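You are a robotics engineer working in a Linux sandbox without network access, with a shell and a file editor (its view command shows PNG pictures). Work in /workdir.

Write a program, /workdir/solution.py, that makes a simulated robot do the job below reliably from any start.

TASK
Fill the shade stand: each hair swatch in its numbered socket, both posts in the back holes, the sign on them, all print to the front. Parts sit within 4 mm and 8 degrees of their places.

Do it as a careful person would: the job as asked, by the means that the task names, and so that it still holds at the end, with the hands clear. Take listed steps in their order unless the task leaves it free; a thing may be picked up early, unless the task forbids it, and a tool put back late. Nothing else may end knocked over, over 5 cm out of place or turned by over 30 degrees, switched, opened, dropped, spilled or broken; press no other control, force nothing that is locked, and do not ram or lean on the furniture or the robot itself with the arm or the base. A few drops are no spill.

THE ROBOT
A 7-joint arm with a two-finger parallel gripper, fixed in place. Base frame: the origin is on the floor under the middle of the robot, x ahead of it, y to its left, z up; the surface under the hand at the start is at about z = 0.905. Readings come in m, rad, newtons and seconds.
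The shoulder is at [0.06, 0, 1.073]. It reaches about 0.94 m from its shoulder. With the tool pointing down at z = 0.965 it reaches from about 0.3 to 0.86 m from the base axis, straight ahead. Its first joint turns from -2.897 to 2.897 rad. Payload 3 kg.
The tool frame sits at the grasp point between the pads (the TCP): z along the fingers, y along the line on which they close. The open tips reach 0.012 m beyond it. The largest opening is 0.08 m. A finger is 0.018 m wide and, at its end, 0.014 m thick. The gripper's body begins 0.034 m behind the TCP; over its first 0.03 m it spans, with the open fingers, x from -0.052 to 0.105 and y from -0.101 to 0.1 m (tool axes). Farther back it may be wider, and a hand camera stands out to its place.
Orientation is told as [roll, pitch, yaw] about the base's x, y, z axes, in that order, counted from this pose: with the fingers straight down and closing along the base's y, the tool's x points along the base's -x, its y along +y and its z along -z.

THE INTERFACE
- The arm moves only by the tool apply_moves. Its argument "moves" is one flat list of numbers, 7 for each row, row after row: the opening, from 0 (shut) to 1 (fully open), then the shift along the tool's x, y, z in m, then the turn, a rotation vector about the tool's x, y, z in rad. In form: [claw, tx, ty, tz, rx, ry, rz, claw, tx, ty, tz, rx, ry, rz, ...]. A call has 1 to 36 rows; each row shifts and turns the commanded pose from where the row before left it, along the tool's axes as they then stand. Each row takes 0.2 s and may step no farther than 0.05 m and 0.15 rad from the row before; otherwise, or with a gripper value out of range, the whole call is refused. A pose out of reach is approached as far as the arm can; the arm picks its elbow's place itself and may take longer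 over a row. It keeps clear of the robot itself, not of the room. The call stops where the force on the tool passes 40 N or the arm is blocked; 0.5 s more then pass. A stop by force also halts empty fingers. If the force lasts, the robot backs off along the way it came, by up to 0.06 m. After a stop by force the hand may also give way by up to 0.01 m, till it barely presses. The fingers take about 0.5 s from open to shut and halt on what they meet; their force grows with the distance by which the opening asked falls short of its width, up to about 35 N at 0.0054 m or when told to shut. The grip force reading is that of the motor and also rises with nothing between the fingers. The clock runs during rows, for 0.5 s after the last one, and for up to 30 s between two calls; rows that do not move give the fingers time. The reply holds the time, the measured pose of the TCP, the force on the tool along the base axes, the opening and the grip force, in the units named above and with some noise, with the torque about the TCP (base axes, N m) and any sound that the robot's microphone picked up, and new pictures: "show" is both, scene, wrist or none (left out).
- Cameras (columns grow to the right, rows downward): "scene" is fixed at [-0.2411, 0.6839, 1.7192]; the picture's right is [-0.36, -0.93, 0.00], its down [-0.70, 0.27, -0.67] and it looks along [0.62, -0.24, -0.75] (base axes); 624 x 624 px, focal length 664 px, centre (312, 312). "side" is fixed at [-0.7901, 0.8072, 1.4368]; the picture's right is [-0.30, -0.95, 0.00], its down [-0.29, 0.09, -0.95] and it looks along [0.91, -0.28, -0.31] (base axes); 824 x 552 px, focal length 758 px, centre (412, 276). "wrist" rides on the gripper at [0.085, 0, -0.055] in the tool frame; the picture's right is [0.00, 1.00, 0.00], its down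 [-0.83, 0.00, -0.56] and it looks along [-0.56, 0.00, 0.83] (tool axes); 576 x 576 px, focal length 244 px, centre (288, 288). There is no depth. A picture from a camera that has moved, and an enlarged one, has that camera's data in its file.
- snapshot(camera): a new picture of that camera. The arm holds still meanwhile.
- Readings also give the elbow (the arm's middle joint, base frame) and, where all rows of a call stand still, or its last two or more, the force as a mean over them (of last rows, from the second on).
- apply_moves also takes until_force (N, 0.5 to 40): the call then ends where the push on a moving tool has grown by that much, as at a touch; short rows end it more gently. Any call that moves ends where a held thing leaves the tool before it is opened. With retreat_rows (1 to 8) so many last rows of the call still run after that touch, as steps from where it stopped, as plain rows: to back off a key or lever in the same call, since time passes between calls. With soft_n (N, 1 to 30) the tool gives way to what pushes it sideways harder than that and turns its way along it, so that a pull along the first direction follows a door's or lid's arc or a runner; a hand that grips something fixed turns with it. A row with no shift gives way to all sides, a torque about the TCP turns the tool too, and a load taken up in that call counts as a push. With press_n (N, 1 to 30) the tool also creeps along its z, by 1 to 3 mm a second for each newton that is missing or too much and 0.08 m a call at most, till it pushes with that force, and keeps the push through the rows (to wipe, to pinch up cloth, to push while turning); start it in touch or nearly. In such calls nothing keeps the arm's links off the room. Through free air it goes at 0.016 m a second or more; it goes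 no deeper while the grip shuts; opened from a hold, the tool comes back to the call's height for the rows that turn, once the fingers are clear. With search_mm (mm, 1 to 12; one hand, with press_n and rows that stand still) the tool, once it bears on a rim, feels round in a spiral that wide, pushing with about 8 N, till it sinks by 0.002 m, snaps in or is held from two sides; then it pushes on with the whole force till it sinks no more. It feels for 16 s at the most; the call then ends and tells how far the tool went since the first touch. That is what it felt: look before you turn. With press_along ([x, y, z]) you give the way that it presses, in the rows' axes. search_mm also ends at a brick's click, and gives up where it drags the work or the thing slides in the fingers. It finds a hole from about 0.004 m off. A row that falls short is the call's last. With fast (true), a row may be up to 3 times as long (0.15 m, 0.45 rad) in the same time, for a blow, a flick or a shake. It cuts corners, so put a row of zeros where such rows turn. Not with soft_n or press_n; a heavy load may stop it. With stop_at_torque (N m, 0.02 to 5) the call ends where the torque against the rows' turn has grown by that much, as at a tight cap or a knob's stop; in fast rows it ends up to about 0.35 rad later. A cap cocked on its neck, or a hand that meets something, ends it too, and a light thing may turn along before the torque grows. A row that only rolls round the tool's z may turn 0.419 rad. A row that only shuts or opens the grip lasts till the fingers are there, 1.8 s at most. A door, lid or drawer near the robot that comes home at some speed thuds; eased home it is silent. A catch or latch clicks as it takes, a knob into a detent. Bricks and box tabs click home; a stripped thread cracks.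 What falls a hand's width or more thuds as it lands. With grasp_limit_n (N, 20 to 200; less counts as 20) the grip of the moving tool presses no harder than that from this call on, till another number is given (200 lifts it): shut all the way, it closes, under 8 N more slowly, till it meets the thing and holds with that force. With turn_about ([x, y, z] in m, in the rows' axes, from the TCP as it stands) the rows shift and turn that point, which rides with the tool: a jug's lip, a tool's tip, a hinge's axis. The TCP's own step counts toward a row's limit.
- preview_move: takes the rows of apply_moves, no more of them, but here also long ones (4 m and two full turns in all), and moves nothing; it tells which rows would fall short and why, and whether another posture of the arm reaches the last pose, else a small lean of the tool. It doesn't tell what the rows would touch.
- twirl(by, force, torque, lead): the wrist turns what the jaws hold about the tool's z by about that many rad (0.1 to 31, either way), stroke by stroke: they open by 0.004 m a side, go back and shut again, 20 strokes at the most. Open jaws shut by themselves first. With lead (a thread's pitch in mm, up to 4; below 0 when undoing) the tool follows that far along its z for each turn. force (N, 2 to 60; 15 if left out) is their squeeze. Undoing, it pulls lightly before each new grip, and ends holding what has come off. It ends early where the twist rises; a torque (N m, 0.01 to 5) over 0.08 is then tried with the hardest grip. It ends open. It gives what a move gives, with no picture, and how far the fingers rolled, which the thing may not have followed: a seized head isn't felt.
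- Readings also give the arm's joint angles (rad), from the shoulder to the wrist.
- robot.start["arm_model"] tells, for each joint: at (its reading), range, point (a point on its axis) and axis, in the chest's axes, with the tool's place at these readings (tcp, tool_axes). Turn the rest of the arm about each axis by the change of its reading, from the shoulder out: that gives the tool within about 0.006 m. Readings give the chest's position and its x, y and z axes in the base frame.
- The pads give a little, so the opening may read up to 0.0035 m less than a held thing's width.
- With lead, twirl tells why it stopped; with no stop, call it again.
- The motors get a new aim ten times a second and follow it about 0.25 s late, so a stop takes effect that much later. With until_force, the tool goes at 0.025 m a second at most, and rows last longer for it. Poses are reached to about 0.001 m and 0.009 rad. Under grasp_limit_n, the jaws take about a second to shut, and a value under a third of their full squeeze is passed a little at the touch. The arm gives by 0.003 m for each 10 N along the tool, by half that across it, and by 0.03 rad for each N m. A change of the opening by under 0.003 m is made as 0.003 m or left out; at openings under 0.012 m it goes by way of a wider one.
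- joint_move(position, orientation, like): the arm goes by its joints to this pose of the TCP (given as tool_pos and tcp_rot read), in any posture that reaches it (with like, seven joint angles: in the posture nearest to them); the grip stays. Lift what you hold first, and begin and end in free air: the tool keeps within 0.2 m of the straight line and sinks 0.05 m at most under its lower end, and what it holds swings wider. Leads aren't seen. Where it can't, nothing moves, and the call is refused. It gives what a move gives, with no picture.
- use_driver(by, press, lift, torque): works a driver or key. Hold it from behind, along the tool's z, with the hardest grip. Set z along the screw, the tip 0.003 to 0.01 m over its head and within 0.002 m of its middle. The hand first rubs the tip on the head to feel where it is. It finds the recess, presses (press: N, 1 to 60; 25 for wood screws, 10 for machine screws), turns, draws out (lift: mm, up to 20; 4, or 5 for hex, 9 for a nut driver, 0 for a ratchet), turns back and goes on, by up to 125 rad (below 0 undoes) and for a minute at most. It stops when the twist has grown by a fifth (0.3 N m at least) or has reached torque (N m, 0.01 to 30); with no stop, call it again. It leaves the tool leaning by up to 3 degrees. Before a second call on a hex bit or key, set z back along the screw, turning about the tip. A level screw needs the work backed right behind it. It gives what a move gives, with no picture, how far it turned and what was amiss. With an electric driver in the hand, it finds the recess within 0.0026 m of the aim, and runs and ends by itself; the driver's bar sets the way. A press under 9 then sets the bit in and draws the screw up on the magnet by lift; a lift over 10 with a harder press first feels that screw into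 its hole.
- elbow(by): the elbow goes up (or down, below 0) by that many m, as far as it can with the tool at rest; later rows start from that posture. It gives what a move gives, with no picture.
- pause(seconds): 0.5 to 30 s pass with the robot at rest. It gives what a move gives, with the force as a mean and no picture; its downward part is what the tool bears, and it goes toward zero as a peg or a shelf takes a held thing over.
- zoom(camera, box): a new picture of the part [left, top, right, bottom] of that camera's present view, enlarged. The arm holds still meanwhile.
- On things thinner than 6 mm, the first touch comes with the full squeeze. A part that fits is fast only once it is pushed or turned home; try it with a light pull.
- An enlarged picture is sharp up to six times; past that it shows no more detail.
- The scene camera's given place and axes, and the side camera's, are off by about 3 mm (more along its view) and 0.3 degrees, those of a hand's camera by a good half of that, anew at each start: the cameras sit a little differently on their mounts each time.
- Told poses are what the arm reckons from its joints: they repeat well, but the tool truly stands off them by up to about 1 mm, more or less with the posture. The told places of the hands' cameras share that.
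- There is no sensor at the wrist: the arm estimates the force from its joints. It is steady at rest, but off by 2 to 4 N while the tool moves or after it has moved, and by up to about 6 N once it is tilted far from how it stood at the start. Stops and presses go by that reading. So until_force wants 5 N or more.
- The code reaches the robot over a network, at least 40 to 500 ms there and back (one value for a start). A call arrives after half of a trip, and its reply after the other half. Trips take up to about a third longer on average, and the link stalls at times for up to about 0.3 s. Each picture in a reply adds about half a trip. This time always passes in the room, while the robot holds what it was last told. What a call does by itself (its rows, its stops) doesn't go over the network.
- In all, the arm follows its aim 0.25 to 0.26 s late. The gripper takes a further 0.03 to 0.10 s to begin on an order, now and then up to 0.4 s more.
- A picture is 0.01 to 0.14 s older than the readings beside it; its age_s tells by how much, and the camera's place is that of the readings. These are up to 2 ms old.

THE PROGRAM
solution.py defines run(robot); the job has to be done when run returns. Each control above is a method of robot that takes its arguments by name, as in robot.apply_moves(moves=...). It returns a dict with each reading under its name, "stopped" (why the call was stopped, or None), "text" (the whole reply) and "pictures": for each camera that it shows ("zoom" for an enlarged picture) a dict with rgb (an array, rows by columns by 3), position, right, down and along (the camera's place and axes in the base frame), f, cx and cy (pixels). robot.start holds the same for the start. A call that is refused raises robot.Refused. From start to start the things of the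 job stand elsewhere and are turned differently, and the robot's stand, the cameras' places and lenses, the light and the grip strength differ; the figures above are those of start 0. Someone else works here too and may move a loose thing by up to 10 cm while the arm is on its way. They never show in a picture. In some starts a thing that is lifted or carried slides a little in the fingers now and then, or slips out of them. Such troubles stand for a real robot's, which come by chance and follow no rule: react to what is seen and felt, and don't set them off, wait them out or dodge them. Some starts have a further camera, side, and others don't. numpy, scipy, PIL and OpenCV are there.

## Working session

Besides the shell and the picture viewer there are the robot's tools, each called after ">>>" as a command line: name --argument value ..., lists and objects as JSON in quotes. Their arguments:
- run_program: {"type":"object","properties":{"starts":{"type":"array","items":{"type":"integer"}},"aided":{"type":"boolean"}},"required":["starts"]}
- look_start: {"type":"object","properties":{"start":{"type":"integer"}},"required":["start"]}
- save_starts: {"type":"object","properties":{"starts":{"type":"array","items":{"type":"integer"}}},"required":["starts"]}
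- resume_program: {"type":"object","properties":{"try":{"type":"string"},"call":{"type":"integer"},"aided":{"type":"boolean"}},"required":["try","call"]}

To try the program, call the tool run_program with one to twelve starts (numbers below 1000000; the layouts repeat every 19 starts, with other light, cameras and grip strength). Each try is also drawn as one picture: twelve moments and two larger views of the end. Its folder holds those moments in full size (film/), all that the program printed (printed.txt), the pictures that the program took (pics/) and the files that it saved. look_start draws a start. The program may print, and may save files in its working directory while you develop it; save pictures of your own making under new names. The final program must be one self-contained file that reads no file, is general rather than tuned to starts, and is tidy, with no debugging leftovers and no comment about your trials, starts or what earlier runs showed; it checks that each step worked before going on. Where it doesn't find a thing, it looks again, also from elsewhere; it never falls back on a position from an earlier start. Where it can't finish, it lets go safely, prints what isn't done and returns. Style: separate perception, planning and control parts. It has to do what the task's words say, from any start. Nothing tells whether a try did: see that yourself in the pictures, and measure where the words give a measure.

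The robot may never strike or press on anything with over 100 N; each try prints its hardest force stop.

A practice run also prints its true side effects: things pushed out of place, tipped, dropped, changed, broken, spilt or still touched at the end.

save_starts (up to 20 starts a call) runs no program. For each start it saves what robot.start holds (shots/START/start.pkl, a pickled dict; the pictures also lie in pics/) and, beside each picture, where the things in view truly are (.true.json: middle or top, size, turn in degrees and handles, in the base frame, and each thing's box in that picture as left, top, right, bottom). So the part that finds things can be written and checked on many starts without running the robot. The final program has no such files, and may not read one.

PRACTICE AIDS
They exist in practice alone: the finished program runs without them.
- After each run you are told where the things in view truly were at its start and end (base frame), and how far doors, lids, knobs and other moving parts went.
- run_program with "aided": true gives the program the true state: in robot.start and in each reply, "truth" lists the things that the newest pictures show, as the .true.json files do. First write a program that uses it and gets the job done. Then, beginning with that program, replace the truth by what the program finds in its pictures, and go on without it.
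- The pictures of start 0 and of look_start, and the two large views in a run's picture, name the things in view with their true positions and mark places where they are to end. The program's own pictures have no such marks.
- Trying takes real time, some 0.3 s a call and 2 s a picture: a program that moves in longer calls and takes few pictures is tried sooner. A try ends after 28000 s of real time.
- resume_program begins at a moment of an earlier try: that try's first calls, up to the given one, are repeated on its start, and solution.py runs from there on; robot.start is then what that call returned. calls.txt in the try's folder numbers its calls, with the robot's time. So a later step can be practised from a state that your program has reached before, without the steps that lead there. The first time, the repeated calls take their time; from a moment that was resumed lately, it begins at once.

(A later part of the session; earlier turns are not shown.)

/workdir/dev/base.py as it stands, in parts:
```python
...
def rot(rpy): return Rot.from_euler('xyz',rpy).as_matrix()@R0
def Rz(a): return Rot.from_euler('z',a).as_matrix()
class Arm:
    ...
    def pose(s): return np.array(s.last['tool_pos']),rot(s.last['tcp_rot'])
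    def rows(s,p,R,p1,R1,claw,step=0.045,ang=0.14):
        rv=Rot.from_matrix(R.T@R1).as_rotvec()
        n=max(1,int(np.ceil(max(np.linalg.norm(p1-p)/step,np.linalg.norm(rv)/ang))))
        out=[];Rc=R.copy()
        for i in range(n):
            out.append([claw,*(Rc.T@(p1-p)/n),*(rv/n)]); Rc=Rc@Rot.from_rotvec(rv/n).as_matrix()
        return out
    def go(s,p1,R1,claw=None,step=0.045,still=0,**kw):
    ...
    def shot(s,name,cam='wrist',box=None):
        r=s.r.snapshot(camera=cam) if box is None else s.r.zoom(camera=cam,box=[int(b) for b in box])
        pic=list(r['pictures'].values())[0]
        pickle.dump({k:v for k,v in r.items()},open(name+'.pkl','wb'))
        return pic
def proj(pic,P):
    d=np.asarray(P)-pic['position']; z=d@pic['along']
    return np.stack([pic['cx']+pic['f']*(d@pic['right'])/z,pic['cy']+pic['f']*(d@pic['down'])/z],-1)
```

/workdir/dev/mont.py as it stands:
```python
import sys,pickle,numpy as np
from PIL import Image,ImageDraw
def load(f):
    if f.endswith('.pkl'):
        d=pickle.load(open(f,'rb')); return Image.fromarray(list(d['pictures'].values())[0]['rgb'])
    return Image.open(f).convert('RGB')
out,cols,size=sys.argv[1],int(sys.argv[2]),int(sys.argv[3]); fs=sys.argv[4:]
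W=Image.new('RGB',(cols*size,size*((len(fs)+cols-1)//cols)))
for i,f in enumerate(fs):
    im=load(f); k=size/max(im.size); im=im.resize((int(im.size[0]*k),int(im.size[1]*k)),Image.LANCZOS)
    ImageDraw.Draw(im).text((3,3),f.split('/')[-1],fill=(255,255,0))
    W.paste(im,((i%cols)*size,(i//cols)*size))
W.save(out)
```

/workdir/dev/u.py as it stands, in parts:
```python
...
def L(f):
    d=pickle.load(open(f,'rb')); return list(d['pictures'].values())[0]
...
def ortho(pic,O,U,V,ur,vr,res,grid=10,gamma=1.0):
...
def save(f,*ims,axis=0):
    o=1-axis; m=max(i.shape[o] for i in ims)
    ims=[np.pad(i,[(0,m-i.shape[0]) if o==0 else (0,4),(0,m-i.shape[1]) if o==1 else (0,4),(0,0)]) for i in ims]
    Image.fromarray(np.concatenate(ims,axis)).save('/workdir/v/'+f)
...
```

View /workdir/v/a.png

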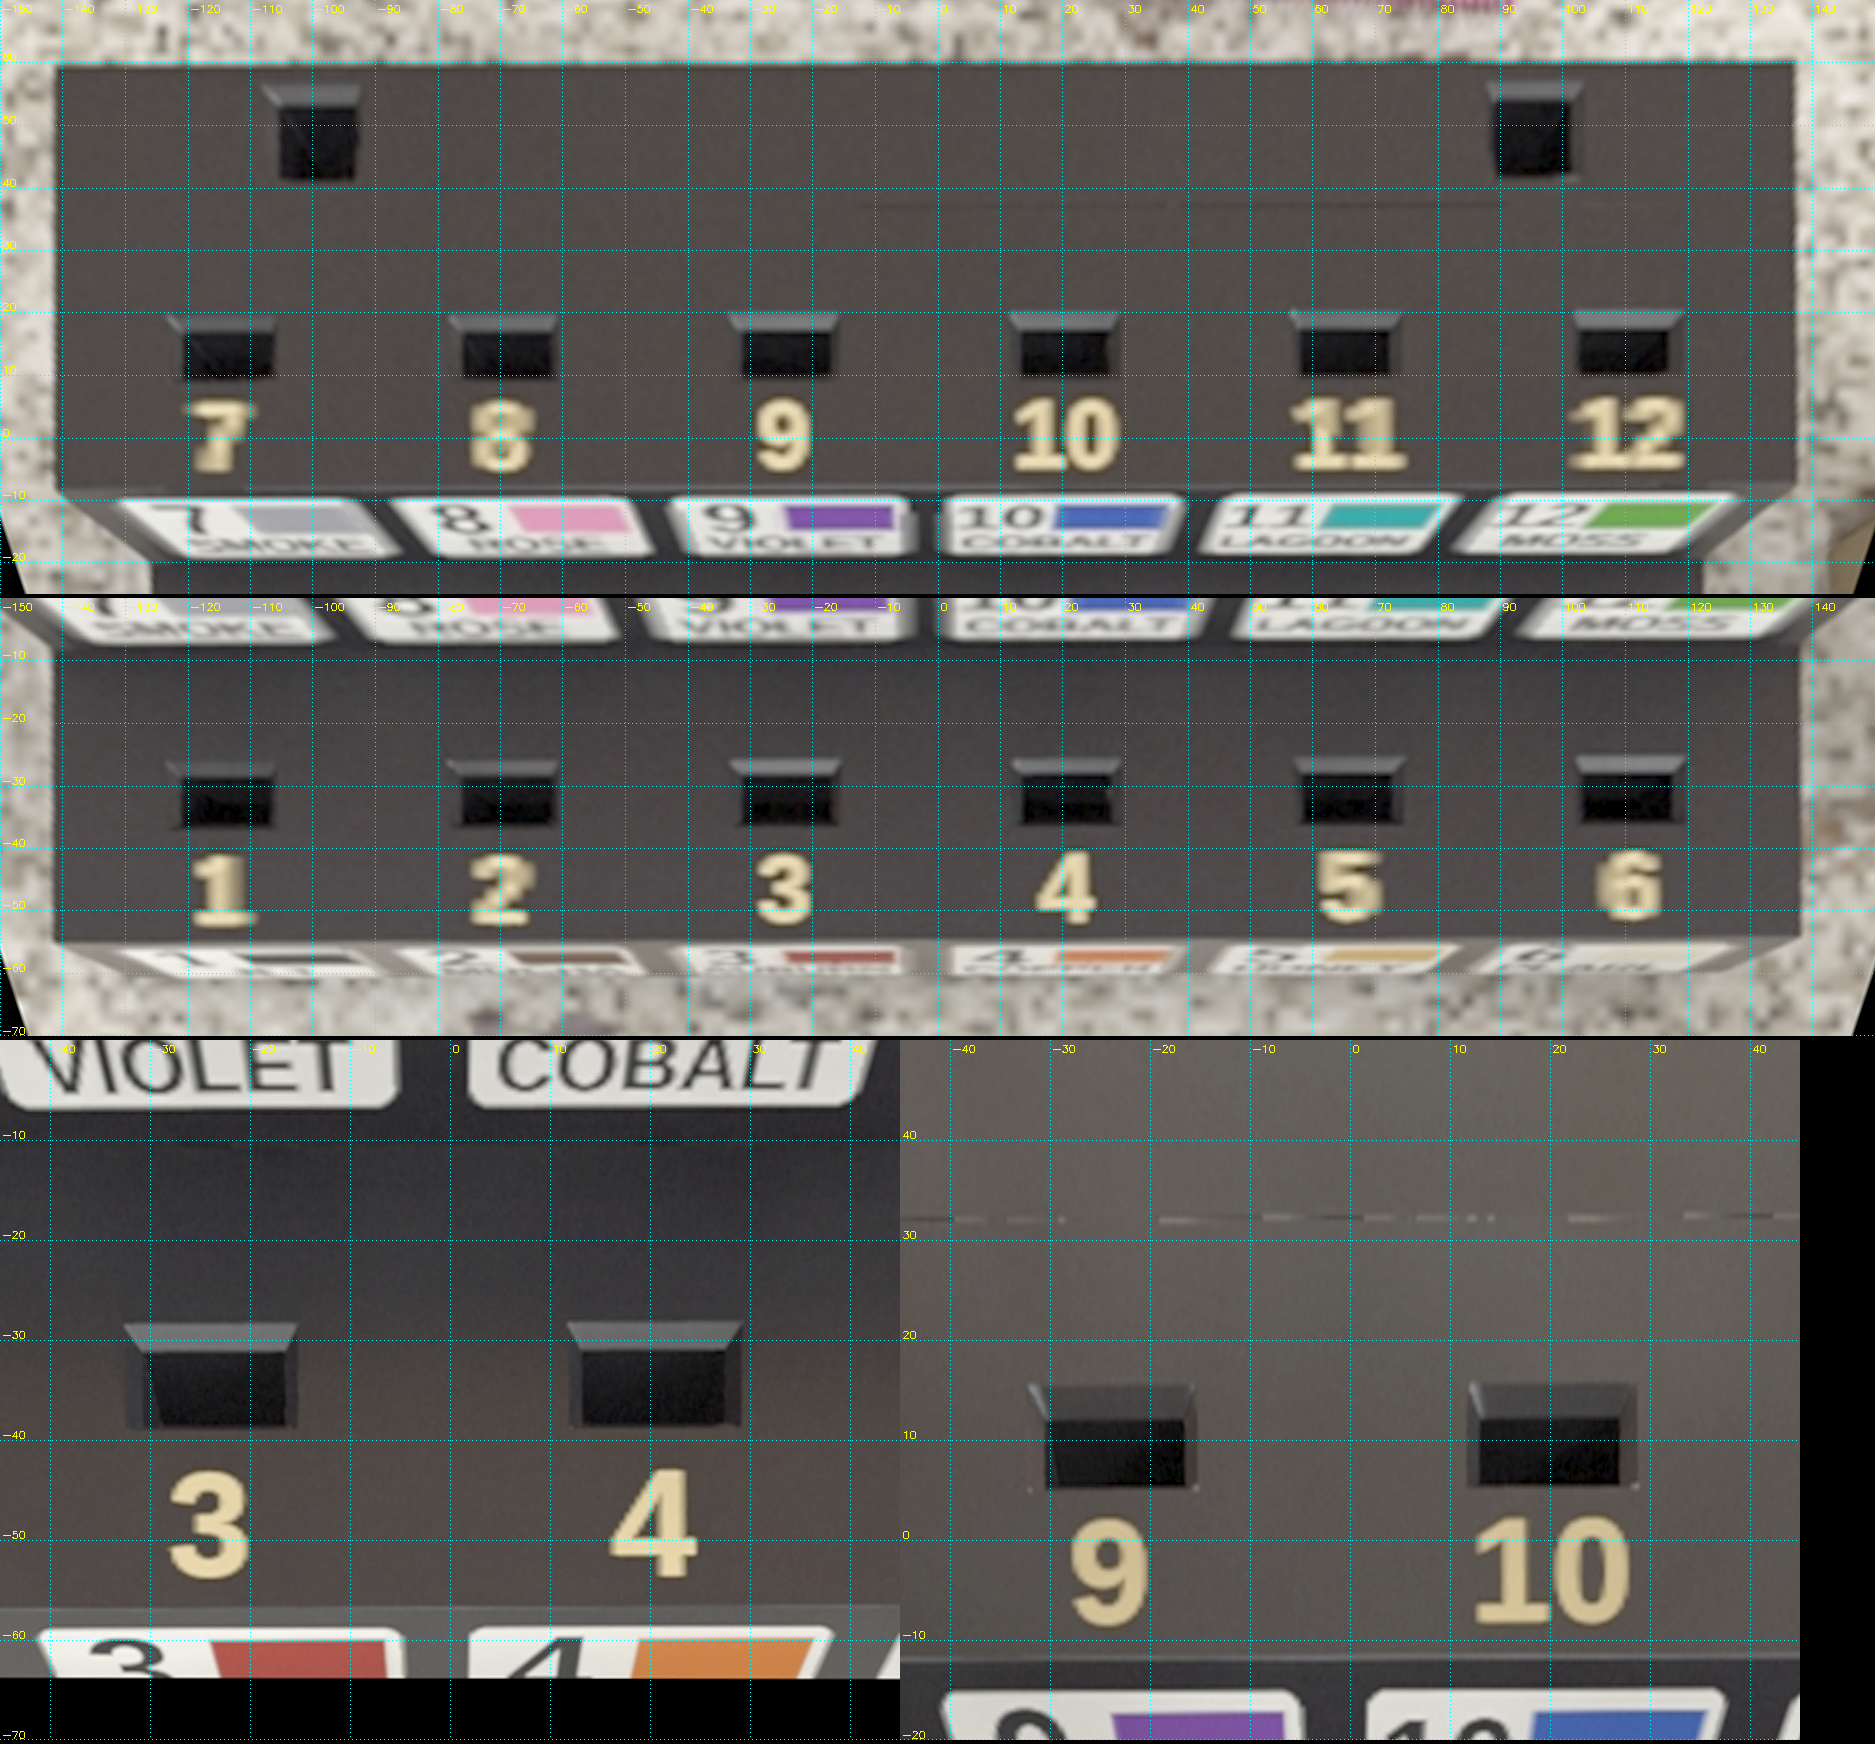

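View /workdir/v/b.png

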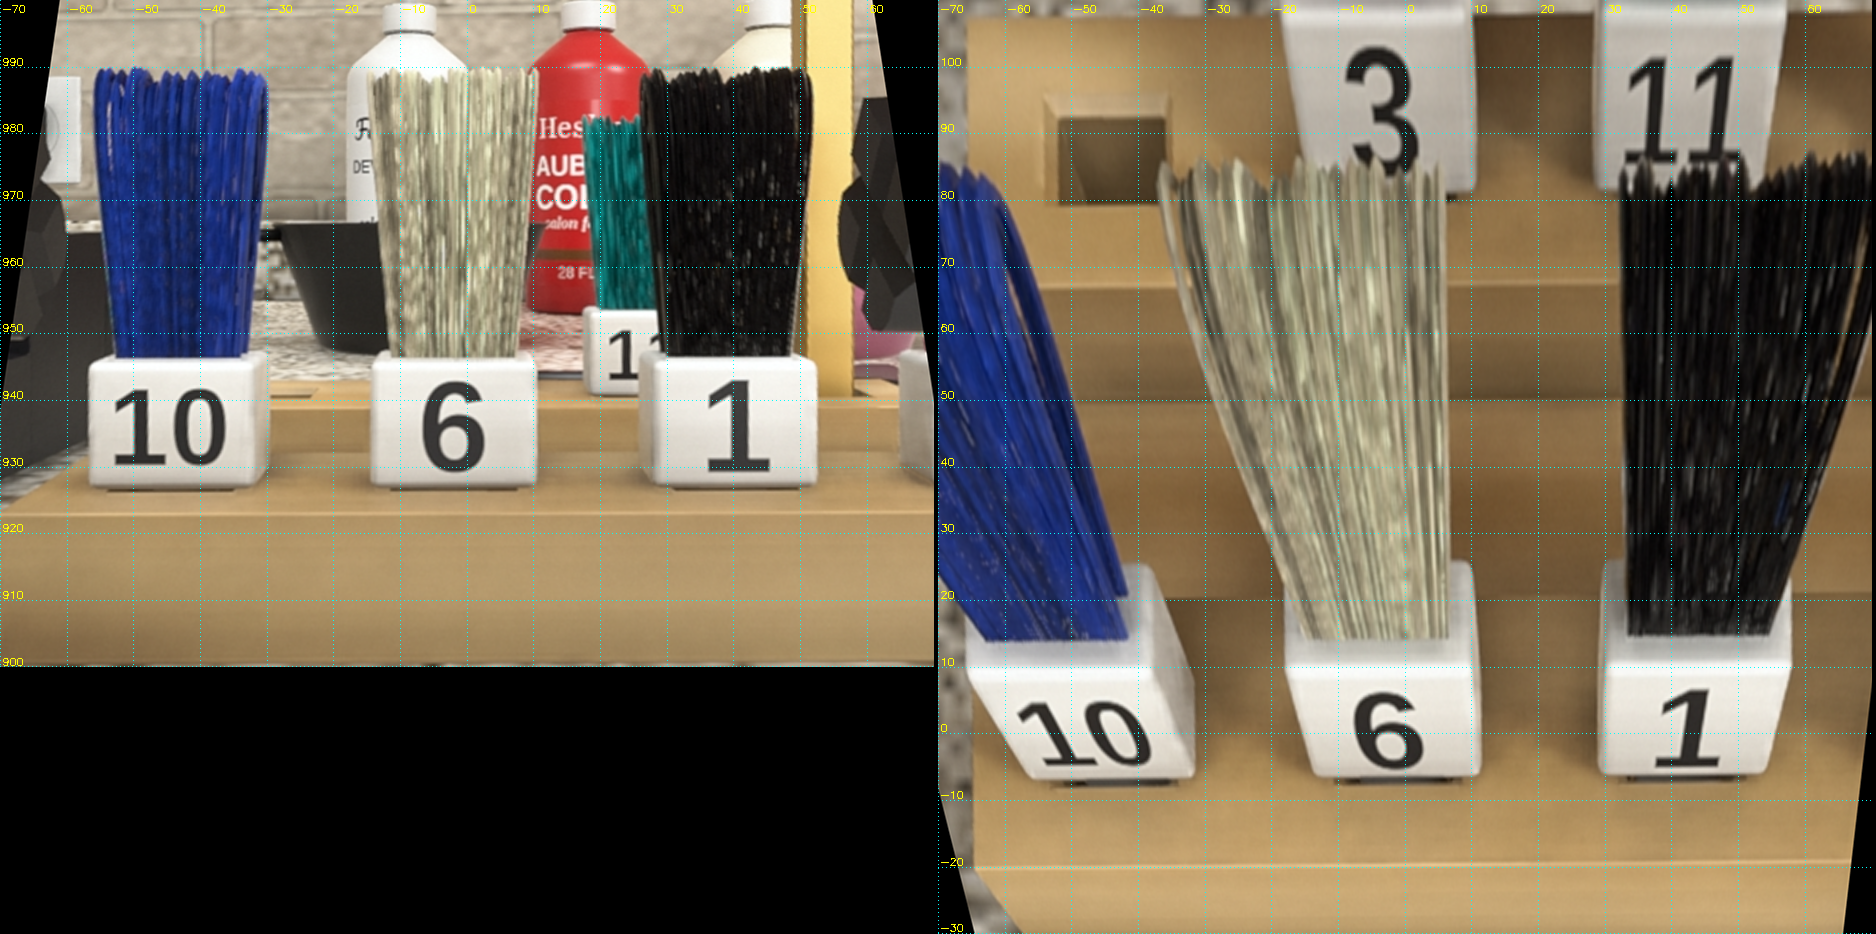

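```bash
cd /workdir; cat dev/base.py > solution.py; cat >> solution.py <<'EOF'
def run(robot):
    a=Arm(robot)
    T={t['name']:t for t in robot.start['truth']}
    c=np.array(T['black shade stand']['centre']); F=Rz(np.radians(-45)); R=rot([0,0,np.radians(45)])
    def at(u,v,z): return np.array([*(c+F@[u,v,0])[:2],z])
    def truth(name):
        r=robot.snapshot(camera='scene')
        print([t for t in r['truth'] if name in t['name']])
    def look(tag,P,cams=('scene','side'),h=52):
        for cam in cams:
            x,y=proj(robot.start['pictures'][cam],P); a.shot(tag+cam,cam,box=[x-h,y-h,x+h,y+h])
    side=robot.start['pictures']['side']; print(side['position'])
    P=at(0,-0.05,1.15); d=P+[0,0,0.04]-side['position']; d/=np.linalg.norm(d)
    z=np.array([0,0,-1.]); z-=d*(d@z); z/=np.linalg.norm(z)
    for tag,cands in (('y',[np.stack([np.cross(s*d,z),s*d,z],1) for s in (1,-1)]),('x',[np.stack([s*d,np.cross(z,s*d),z],1) for s in (1,-1)])):
        Rr=min(cands,key=lambda M:Rot.from_matrix(M.T@rot([0,0,np.radians(90)])).magnitude())
        a.go(P,Rr,claw=0.3,still=2); pickle.dump(a.pose(),open('pose'+tag+'.pkl','wb')); look(tag,P+[0,0,0.04],('side',),h=110)
    for name,dy,claw,u in (('black hair swatch',np.pi,0.45,-0.115),('pink hair swatch',np.pi/2,0.39,0.115)):
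        h=np.array(T[name]['centre']); yaw=np.radians(T[name]['yaw']); Rh=rot([0,0,yaw+dy]); h[2]=0.978
        a.go(h+[0,0,0.12],Rh,claw=claw); a.go(h+[0,0,0.04],Rh); a.go(h+[0,0,0.04],Rh)
        a.go(h,Rh,until_force=8,step=0.01); a.shot(name[:4]+'0'); look(name[:4]+'0',h)
        a.last=robot.apply_moves(moves=[0,0,0,0,0,0,0]*2); a.claw=0; print(a.last['text']); truth(name)
        a.go(h+[0,0,0.01],Rh,step=0.004); a.go(h+[0,0,0.08],Rh,step=0.02); truth(name)
        p=a.shot(name[:4]+'1'); x,y=proj(p,h+[0,0,0.04]); a.shot(name[:4]+'1z',box=[x-80,y-80,x+80,y+80]); look(name[:4]+'1',h+[0,0,0.06])
        Rs=rot([0,0,np.radians(-45)+dy])
        a.go(at(u,-0.036,1.06),Rs); a.go(at(u,-0.036,1.008),Rs); a.go(at(u,-0.036,1.008),Rs)
        p=a.shot(name[:4]+'2'); x,y=proj(p,at(u,-0.036,0.945)); a.shot(name[:4]+'2z',box=[x-60,y-60,x+60,y+60]); look(name[:4]+'2',at(u,-0.036,0.97))
        a.go(at(u,-0.036,0.980),Rs,until_force=8,step=0.005); print(a.last['text']); truth(name); look(name[:4]+'3',at(u,-0.036,0.97))
        a.last=robot.apply_moves(moves=[claw,0,0,0,0,0,0]*2); a.claw=claw
        a.go(at(u,-0.036,1.1),Rs,step=0.02); truth(name)
EOF
```

```text
(no output)
```

>>> run_program --starts '[3]' --aided true

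```text
start 3: the program ran to its end; ended at 69 s after 64 calls; force stops 0; side effects: none; picture: runs/004_start3/film.png
truly, at the start (base frame, m): black hair swatch middle [0.554, 0.197, 0.952], turned -40.0 degrees; brown hair swatch middle [0.152, 0.583, 0.952], turned -38.0 degrees; red hair swatch middle [0.577, 0.294, 0.952], turned -40.0 degrees; orange hair swatch middle [0.172, 0.681, 0.952], turned -38.0 degrees; gold hair swatch middle [0.082, 0.637, 0.952], turned -38.0 degrees; cream hair swatch middle [0.52, 0.225, 0.952], turned -40.0 degrees; grey hair swatch middle [0.207, 0.654, 0.952], turned -38.0 degrees; pink hair swatch middle [0.587, 0.169, 0.952], turned -40.0 degrees; purple hair swatch middle [0.186, 0.556, 0.952], turned -38.0 degrees; blue hair swatch middle [0.486, 0.253, 0.952], turned -40.0 degrees; teal hair swatch middle [0.611, 0.266, 0.952], turned -40.0 degrees; green hair swatch middle [0.117, 0.61, 0.952], turned -38.0 degrees; gold sign post middle [0.138, 0.708, 0.972], turned -38.0 degrees; gold sign post middle [0.645, 0.238, 0.972], turned -40.0 degrees; black shade sign middle [0.34, 0.359, 0.93], turned -41.0 degrees; black shade stand middle [0.409, 0.48, 0.935], turned -45.0 degrees
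truly, at the end (base frame, m): black hair swatch middle [0.303, 0.537, 0.96], turned -45.0 degrees; brown hair swatch middle [0.152, 0.583, 0.952], turned -38.0 degrees; red hair swatch middle [0.577, 0.294, 0.952], turned -40.0 degrees; orange hair swatch middle [0.172, 0.681, 0.952], turned -38.0 degrees; gold hair swatch middle [0.082, 0.637, 0.952], turned -38.0 degrees; cream hair swatch middle [0.52, 0.225, 0.952], turned -40.0 degrees; grey hair swatch middle [0.207, 0.654, 0.952], turned -38.0 degrees; pink hair swatch middle [0.529, 0.276, 0.924], turned -139.0 degrees; purple hair swatch middle [0.186, 0.556, 0.952], turned -38.0 degrees; blue hair swatch middle [0.486, 0.253, 0.952], turned -40.0 degrees; teal hair swatch middle [0.611, 0.266, 0.952], turned -40.0 degrees; green hair swatch middle [0.117, 0.61, 0.952], turned -38.0 degrees; gold sign post middle [0.138, 0.708, 0.972], turned -38.0 degrees; gold sign post middle [0.645, 0.238, 0.972], turned -40.0 degrees; black shade sign middle [0.34, 0.359, 0.93], turned -41.0 degrees; black shade stand middle [0.409, 0.48, 0.935], turned -45.0 degrees
1 -0.3] [ 0.003  -0.005  -0.0013] F [0.9, -0.3, 0.6] w 0.0316 0.0 None
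go t 44.3 err [-0.6  0.4 -0.5] [-0.003   0.002  -0.0023] F [0.4, -0.4, 0.7] w 0.0316 0.1 None
go t 46.7 err [-0.3  0.1  0.3] [-0.003   0.002  -0.0023] F [0.6, -0.4, -0.1] w 0.0316 0.0 None
time: 49.5
tool_pos: [0.5869, 0.169, 0.9783]
tcp_rot: [-0.003, -0.005, 0.875]
contact_force: [0.7, -0.7, 0.1]
mean force: [0.68, -0.63, -0.03]
torque: [0.05, 0.14, 0.09]
width: 0.0248
gripper_force: 40.1
joint angles: [0.578, 0.129, -0.272, 2.166, 0.045, 0.845, -0.597]
elbow: [0.172, 0.0471, 1.3759]
joints allow a turn about the tool's z of: [2.618, -2.967]
chest position: [-0.0001, -0.0001, 1.073]
chest axes: [[1.0, 0.0, 0.0], [0.0, 1.0, 0.0], [0.0, 0.0, 1.0]]
[{'name': 'pink hair swatch', 'centre': [0.587, 0.169, 0.952], 'size': [0.026, 0.016, 0.082], 'yaw': -40.0, 'tilt': 1, 'foot_top_z': [0.911, 0.993]}]
go t 51.3 err [-0.4  0.1 -0.3] [-0.004   0.002   0.0077] F [0.4, -0.6, -0.1] w 0.0245 40.6 None
go t 52.9 err [ 0.1 -0.7  0.6] [-0.003   0.002  -0.0033] F [0.2, -0.2, -0.8] w 0.0245 40.2 None
[{'name': 'pink hair swatch', 'centre': [0.587, 0.168, 1.032], 'size': [0.026, 0.016, 0.082], 'yaw': -40.0, 'tilt': 0, 'foot_top_z': [0.991, 1.073]}]
go t 57.5 err [-0.2  1.2 -1.4] [ 0.005  -0.002  -0.0016] F [0.1, -0.5, -0.3] w 0.0 30.3 stopped in row 6: the held thing left the tool; the commanded pose is now the measured one
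go t 58.7 err [-0.2  0.2  0.2] [ 0.003  -0.003  -0.0016] F [0.2, 0.1, 0.1] w 0.0 30.5 None
go t 59.8 err [-0.1  0.1 -0.3] [-0.002   0.005  -0.0016] F [-0.3, 0.0, 0.0] w 0.0 31.1 None
go t 63.5 err [-0.1 -0.1  0.3] [ 0.003  -0.004   0.0064] F [0.6, -0.4, 0.4] w 0.0 31.1 None
time: 63.5
tool_pos: [0.4648, 0.3731, 0.9803]
tcp_rot: [-0.003, -0.004, 0.779]
contact_force: [0.6, -0.4, 0.4]
torque: [0.04, 0.22, 0.11]
width: 0.0
gripper_force: 31.1
joint angles: [0.759, 0.115, -0.012, 2.173, -0.003, 0.85, -0.03]
elbow: [0.1469, 0.0809, 1.3769]
joints allow a turn about the tool's z of: [2.094, -3.665]
chest position: [-0.0001, -0.0001, 1.073]
chest axes: [[1.0, 0.0, 0.0], [0.0, 1.0, 0.0], [0.0, 0.0, 1.0]]
[{'name': 'pink hair swatch', 'centre': [0.529, 0.276, 0.924], 'size': [0.026, 0.016, 0.082], 'yaw': -139.0, 'tilt': 90, 'foot_top_z': [0.911, 0.937]}]
go t 68.3 err [0.4 0.3 0.2] [-0.002   0.003  -0.0016] F [-0.1, -0.5, -0.2] w 0.0309 0.0 None
[{'name': 'pink hair swatch', 'centre': [0.529, 0.276, 0.924], 'size': [0.026, 0.016, 0.082], 'yaw': -139.0, 'tilt': 90, 'foot_top_z': [0.911, 0.937]}]
```

```bash
cd /workdir/runs/004_start3; grep -v -E "^(chest|elbow|joint|torque|tcp_rot|tool_pos|time)" printed.txt | cut -c1-220; python3 ../../dev/mont.py ../../v/a.png 2 900 yside.pkl xside.pkl; python3 ../../dev/mont.py ../../v/b.png 4 480 blac0.pkl blac0scene.pkl blac0side.pkl blac1.pkl blac1z.pkl blac1scene.pkl blac1side.pkl blac2.pkl blac2z.pkl blac2scene.pkl blac3scene.pkl pink0.pkl pink0scene.pkl pink1.pkl pink1z.pkl pink1scene.pkl
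```

```text
[0.2896 1.1878 1.2804]
go t 1.7 err [-0.1 -0.3 -0.2] [ 0.0033  0.0033 -0.002 ] F [0.3, -0.2, 0.7] w 0.0241 0.1 None
go t 5.8 err [-0.4 -0.1  0.4] [ 0.     -0.0017  0.0004] F [-0.2, 1.0, 0.2] w 0.0241 0.0 None
go t 9.2 err [ 0.3  0.6 -0.2] [ 0.005  -0.002   0.0035] F [-1.1, -0.4, 0.8] w 0.0364 0.0 None
go t 10.4 err [-0.2 -0.9  0.2] [-0.004   0.004  -0.0055] F [0.4, -0.1, 0.7] w 0.0364 0.1 None
go t 12.1 err [0.4 0.3 0.1] [ 0.002  -0.004   0.0035] F [0.0, 0.7, 1.4] w 0.0364 0.1 None
go t 14.5 err [-0.6 -0.9 -0.3] [-0.004   0.003   0.0035] F [-0.7, -1.3, 0.2] w 0.0364 0.1 None
contact_force: [-0.7, -1.4, 0.2]
mean force: [-0.67, -1.41, 0.22]
width: 0.0105
gripper_force: 39.7
[{'name': 'black hair swatch', 'centre': [0.553, 0.196, 0.952], 'size': [0.026, 0.016, 0.082], 'yaw': -40.0, 'tilt': 0, 'foot_top_z': [0.911, 0.993]}]
go t 19.2 err [ 0.3 -0.1  0.5] [-0.004   0.003   0.0015] F [0.7, -0.4, 0.5] w 0.0105 40.3 None
go t 20.8 err [ 0.2 -0.4 -0.7] [ 0.003  -0.002  -0.0065] F [0.0, -0.4, -0.7] w 0.0105 39.7 None
[{'name': 'black hair swatch', 'centre': [0.554, 0.197, 1.032], 'size': [0.026, 0.016, 0.082], 'yaw': -40.0, 'tilt': 0, 'foot_top_z': [0.991, 1.073]}]
go t 26.7 err [2.2 0.6 1.6] [0.004  0.     0.0072] F [-0.9, 0.4, -0.5] w 0.0105 39.9 None
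go t 28.7 err [-0.2  0.9 -0.4] [ 0.002  -0.     -0.0018] F [0.5, 0.2, 0.7] w 0.0105 39.8 None
go t 29.7 err [-0.  -0.1  0. ] [ 0.002  -0.     -0.0018] F [0.3, 0.1, 0.7] w 0.0105 40.0 None
go t 33.7 err [-0.2  0.1  5.8] [0.002  0.002  0.0002] F [1.1, 1.7, 0.7] w 0.0105 40.1 stopped in row 6: the force on the tool changed by as much as was asked; the commanded pose now lies on the row's line, as far along a
contact_force: [1.1, 1.7, 0.7]
width: 0.0105
gripper_force: 40.1
stopped in row 6: the force on the tool changed by as much as was asked; the commanded pose now lies on the row's line, as far along as the tool got
[{'name': 'black hair swatch', 'centre': [0.302, 0.537, 0.96], 'size': [0.026, 0.016, 0.082], 'yaw': -45.0, 'tilt': 1, 'foot_top_z': [0.919, 1.001]}]
go t 38.6 err [-0.3  0.5  0.2] [0.002  0.     0.0002] F [0.8, 0.0, -0.6] w 0.0357 0.1 None
[{'name': 'black hair swatch', 'centre': [0.303, 0.537, 0.96], 'size': [0.026, 0.016, 0.082], 'yaw': -45.0, 'tilt': 0, 'foot_top_z': [0.919, 1.001]}]
go t 42.1 err [ 0.8 -0.1  1.5] [0.002  0.007  0.0017] F [-1.0, -0.8, -0.9] w 0.0316 0.2 None
go t 43.3 err [ 0.4  0.1 -0.3] [ 0.003  -0.005  -0.0013] F [0.9, -0.3, 0.6] w 0.0316 0.0 None
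go t 44.3 err [-0.6  0.4 -0.5] [-0.003   0.002  -0.0023] F [0.4, -0.4, 0.7] w 0.0316 0.1 None
go t 46.7 err [-0.3  0.1  0.3] [-0.003   0.002  -0.0023] F [0.6, -0.4, -0.1] w 0.0316 0.0 None
contact_force: [0.7, -0.7, 0.1]
mean force: [0.68, -0.63, -0.03]
width: 0.0248
gripper_force: 40.1
[{'name': 'pink hair swatch', 'centre': [0.587, 0.169, 0.952], 'size': [0.026, 0.016, 0.082], 'yaw': -40.0, 'tilt': 1, 'foot_top_z': [0.911, 0.993]}]
go t 51.3 err [-0.4  0.1 -0.3] [-0.004   0.002   0.0077] F [0.4, -0.6, -0.1] w 0.0245 40.6 None
go t 52.9 err [ 0.1 -0.7  0.6] [-0.003   0.002  -0.0033] F [0.2, -0.2, -0.8] w 0.0245 40.2 None
[{'name': 'pink hair swatch', 'centre': [0.587, 0.168, 1.032], 'size': [0.026, 0.016, 0.082], 'yaw': -40.0, 'tilt': 0, 'foot_top_z': [0.991, 1.073]}]
go t 57.5 err [-0.2  1.2 -1.4] [ 0.005  -0.002  -0.0016] F [0.1, -0.5, -0.3] w 0.0 30.3 stopped in row 6: the held thing left the tool; the commanded pose is now the measured one
go t 58.7 err [-0.2  0.2  0.2] [ 0.003  -0.003  -0.0016] F [0.2, 0.1, 0.1] w 0.0 30.5 None
go t 59.8 err [-0.1  0.1 -0.3] [-0.002   0.005  -0.0016] F [-0.3, 0.0, 0.0] w 0.0 31.1 None
go t 63.5 err [-0.1 -0.1  0.3] [ 0.003  -0.004   0.0064] F [0.6, -0.4, 0.4] w 0.0 31.1 None
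contact_force: [0.6, -0.4, 0.4]
width: 0.0
gripper_force: 31.1
[{'name': 'pink hair swatch', 'centre': [0.529, 0.276, 0.924], 'size': [0.026, 0.016, 0.082], 'yaw': -139.0, 'tilt': 90, 'foot_top_z': [0.911, 0.937]}]
go t 68.3 err [0.4 0.3 0.2] [-0.002   0.003  -0.0016] F [-0.1, -0.5, -0.2] w 0.0309 0.0 None
[{'name': 'pink hair swatch', 'centre': [0.529, 0.276, 0.924], 'size': [0.026, 0.016, 0.082], 'yaw': -139.0, 'tilt': 90, 'foot_top_z': [0.911, 0.937]}]
```

View /workdir/v/b.png

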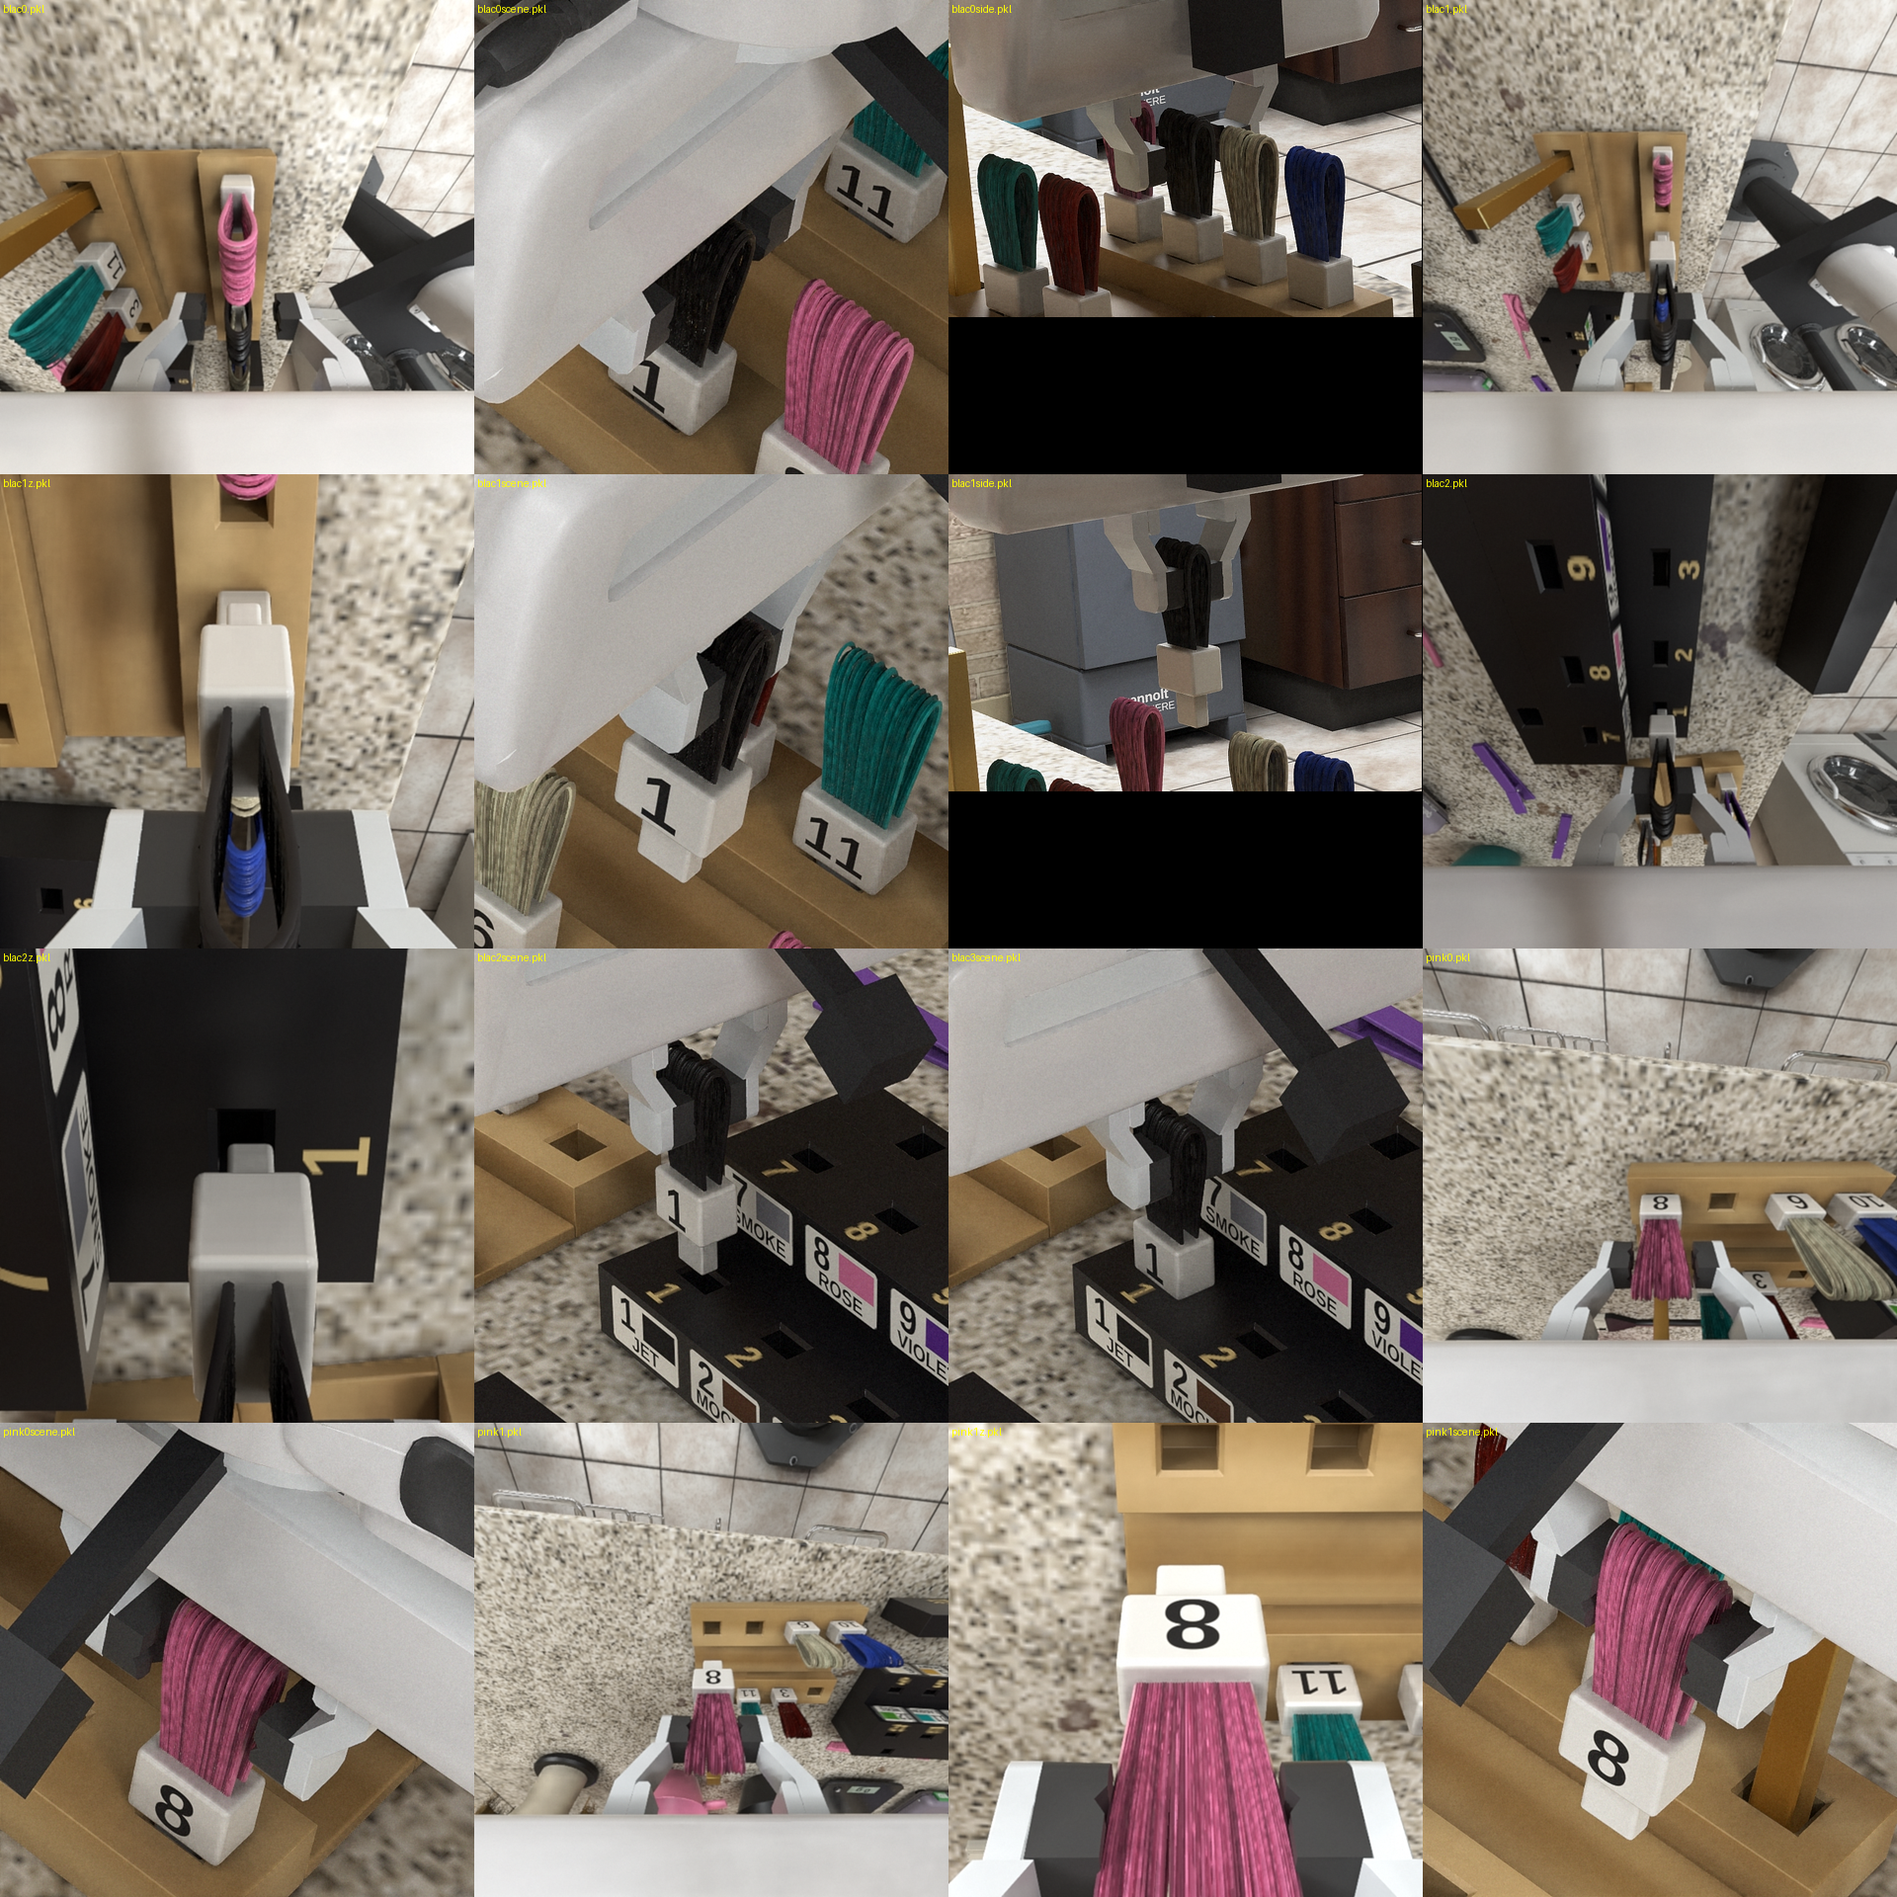

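```bash
cd /workdir/dev; cat > m2.py <<'EOF'
from u import *
D='/workdir/runs/004_start3/'
p,R=pickle.load(open(D+'posey.pkl','rb'))
a=ortho(L(D+'yside.pkl'),p,R[:,0],-R[:,2],(-90,130),(-25,150),0.25)
p,R=pickle.load(open(D+'posex.pkl','rb'))
b=ortho(L(D+'xside.pkl'),p,R[:,1],-R[:,2],(-125,125),(-25,150),0.25)
save('a.png',a,b,axis=1)
EOF
python3 m2.py
```

```text
(no output)
```

View /workdir/v/a.png

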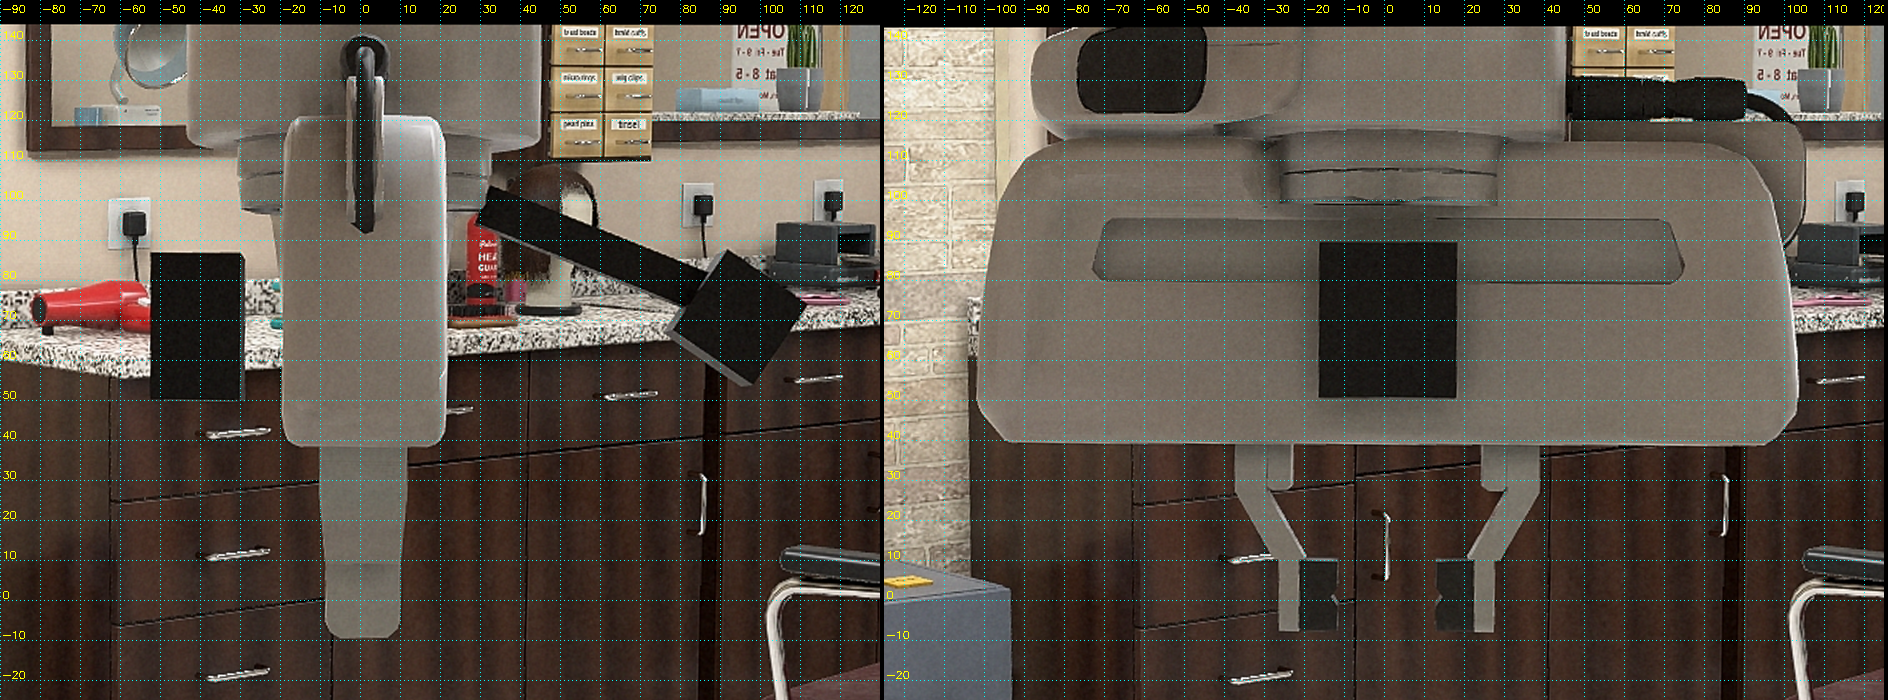

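```bash
cd /workdir; cat dev/base.py > solution.py; cat >> solution.py <<'EOF'
class Arm2(Arm):
    def __init__(s,robot):
        super().__init__(robot); s.cmd=Arm.pose(s)
    def go(s,p1,R1,claw=None,step=0.045,still=0,**kw):
        if claw is not None: s.claw=claw
        p,R=s.cmd; p1=np.array(p1,float); rows=s.rows(p,R,p1,R1,s.claw,step)+[[s.claw,0,0,0,0,0,0]]*still
        s.cmd=(p1,R1)
        while rows:
            s.last=s.r.apply_moves(moves=[float(x) for r in rows[:36] for x in r],**kw); rows=rows[36:]
            if s.last['stopped']: s.cmd=s.pose(); break
        p,R=s.pose()
        print('go t',s.last['time'],'err',np.round((p-p1)*1000,1),np.round(Rot.from_matrix(R@R1.T).as_rotvec(),4),'F',s.last['contact_force'],'w',s.last['width'],s.last['gripper_force'],s.last['stopped'])
def run(robot):
    a=Arm2(robot)
    T={t['name']:t for t in robot.start['truth']}
    c=np.array(T['black shade stand']['centre']); F=Rz(np.radians(-45)); R=rot([0,0,np.radians(45)])
    def at(u,v,z): return np.array([*(c+F@[u,v,0])[:2],z])
    def truth(name):
        r=robot.snapshot(camera='scene')
        print([t for t in r['truth'] if name in t['name']])
    def look(tag,P,cams=('scene','side'),h=52):
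        for cam in cams:
            x,y=proj(robot.start['pictures'][cam],P); a.shot(tag+cam,cam,box=[x-h,y-h,x+h,y+h])
    a.go(at(0,0,1.15),R); a.go(at(0,0,1.15),R); a.go(at(0,0,1.15),R,still=3)
    for d in (0.0003,0.0006,0.0009,0.002,0.003,0.002,0.001,0,0.02,0): print(d,end=' '); a.go(at(d,0,1.15),R)
    for d in (1.12,1.11,1.10,1.09,1.15): print(d,end=' '); a.go(at(0,0,d),R,step=0.005)
    k=0
    for yaw,tilt,P in ((45,0,at(0,0,1.12)),(45,0,at(0,-0.04,1.08)),(90,0,at(0,0,1.12)),(135,0,at(0,0,1.12)),(180,0,at(0,0,1.12)),(225,0,at(0,0,1.12)),(135,0,at(0.05,0,1.07)),(0,0,at(0,0,1.12)),(45,-0.4,at(0,-0.05,1.08)),(45,0.4,at(0,0,1.14))):
        a.go(P,rot([0,0,np.radians(yaw)])@Rot.from_rotvec([0,tilt,0]).as_matrix(),still=1); p=a.shot(f'cal{k}')
        for j,u in enumerate((-0.09,0.09)):
            x,y=proj(p,at(u,0,0.95)); x=np.clip(x,80,496); y=np.clip(y,80,496); a.shot(f'cal{k}z{j}',box=[x-80,y-80,x+80,y+80])
        k+=1
    posts=[t for t in robot.start['truth'] if 'post' in t['name']]
    for i,(t,u) in enumerate(zip(posts,(-0.1,0.1))):
        h=np.array(t['centre']); Rh=rot([0,0,np.radians(t['yaw'])+np.pi]); h[2]=1.02
        a.go(h+[0,0,0.14],Rh,claw=0.45); a.go(h+[0,0,0.04],Rh); a.shot(f'post{i}a'); a.go(h,Rh,step=0.01,until_force=8); a.go(h,Rh,claw=0,still=1)
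        a.go(h+[0,0,0.03],Rh,step=0.005); a.go(h+[0,0,0.11],Rh,step=0.02); truth('post')
        Rs=rot([0,0,np.radians(135)]); a.go(at(u,0.046,1.13),Rs,step=0.03); a.go(at(u,0.046,1.083),Rs,step=0.02,still=1)
        p=a.shot(f'post{i}b'); x,y=proj(p,at(u,0.046,0.975)); a.shot(f'post{i}bz',box=[x-48,y-48,x+48,y+48]); look(f'post{i}b',at(u,0.046,1.0)); truth('post')
        a.go(at(u,0.046,1.03),Rs,step=0.005,until_force=8); truth('post')
        a.go(a.cmd[0],Rs,claw=0.45,still=1); a.go(at(u,0.046,1.15),Rs,step=0.02); truth('post')
    t=T['black shade sign']; h=np.array(t['centre']); Rh=rot([0,0,np.radians(t['yaw'])+np.pi]); h[2]=0.94
    a.go(h+[0,0,0.2],Rh,claw=0.6); a.shot('sign0'); a.go(h+[0,0,0.05],Rh); a.go(h,Rh,step=0.01,until_force=8); a.go(h,Rh,claw=0,still=1)
    a.go(h+[0,0,0.03],Rh,step=0.005); a.go(h+[0,0,0.25],Rh,step=0.02,still=3); print(a.last['text']); truth('sign'); a.shot('sign1'); look('sign1',h+[0,0,0.25],h=130)
    print(robot.start['pictures']['side']['position'])
    P=at(0,-0.05,1.25)
    d=robot.start['pictures']['side']['position']-P; d[2]=0; d/=np.linalg.norm(d)
    Rt=Rot.from_rotvec(np.cross(d,[0,0,1])*1.2).as_matrix()@Rs
    a.go(P,Rs,step=0.02); a.go(P,Rt,still=2); look('sign2',P,h=120); look('sign3',P+Rt@[0.1,0,0.04],h=40); look('sign4',P+Rt@[-0.1,0,0.04],h=40); pickle.dump(a.pose(),open('poses.pkl','wb')); truth('sign')
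    a.go(P,Rs); a.go(at(0,0.046,1.115),Rs,step=0.02,still=1); a.shot('sign5'); look('sign5',at(0,0.046,1.07),h=110); truth('sign')
    a.go(at(0,0.046,1.05),Rs,step=0.005,until_force=8); truth('sign')
    a.go(a.cmd[0],Rs,claw=0.6,still=1); a.go(at(0,0.046,1.2),Rs,step=0.02); truth('sign'); look('sign6',at(0,0.046,1.03),h=110)
EOF
```

```text
(no output)
```

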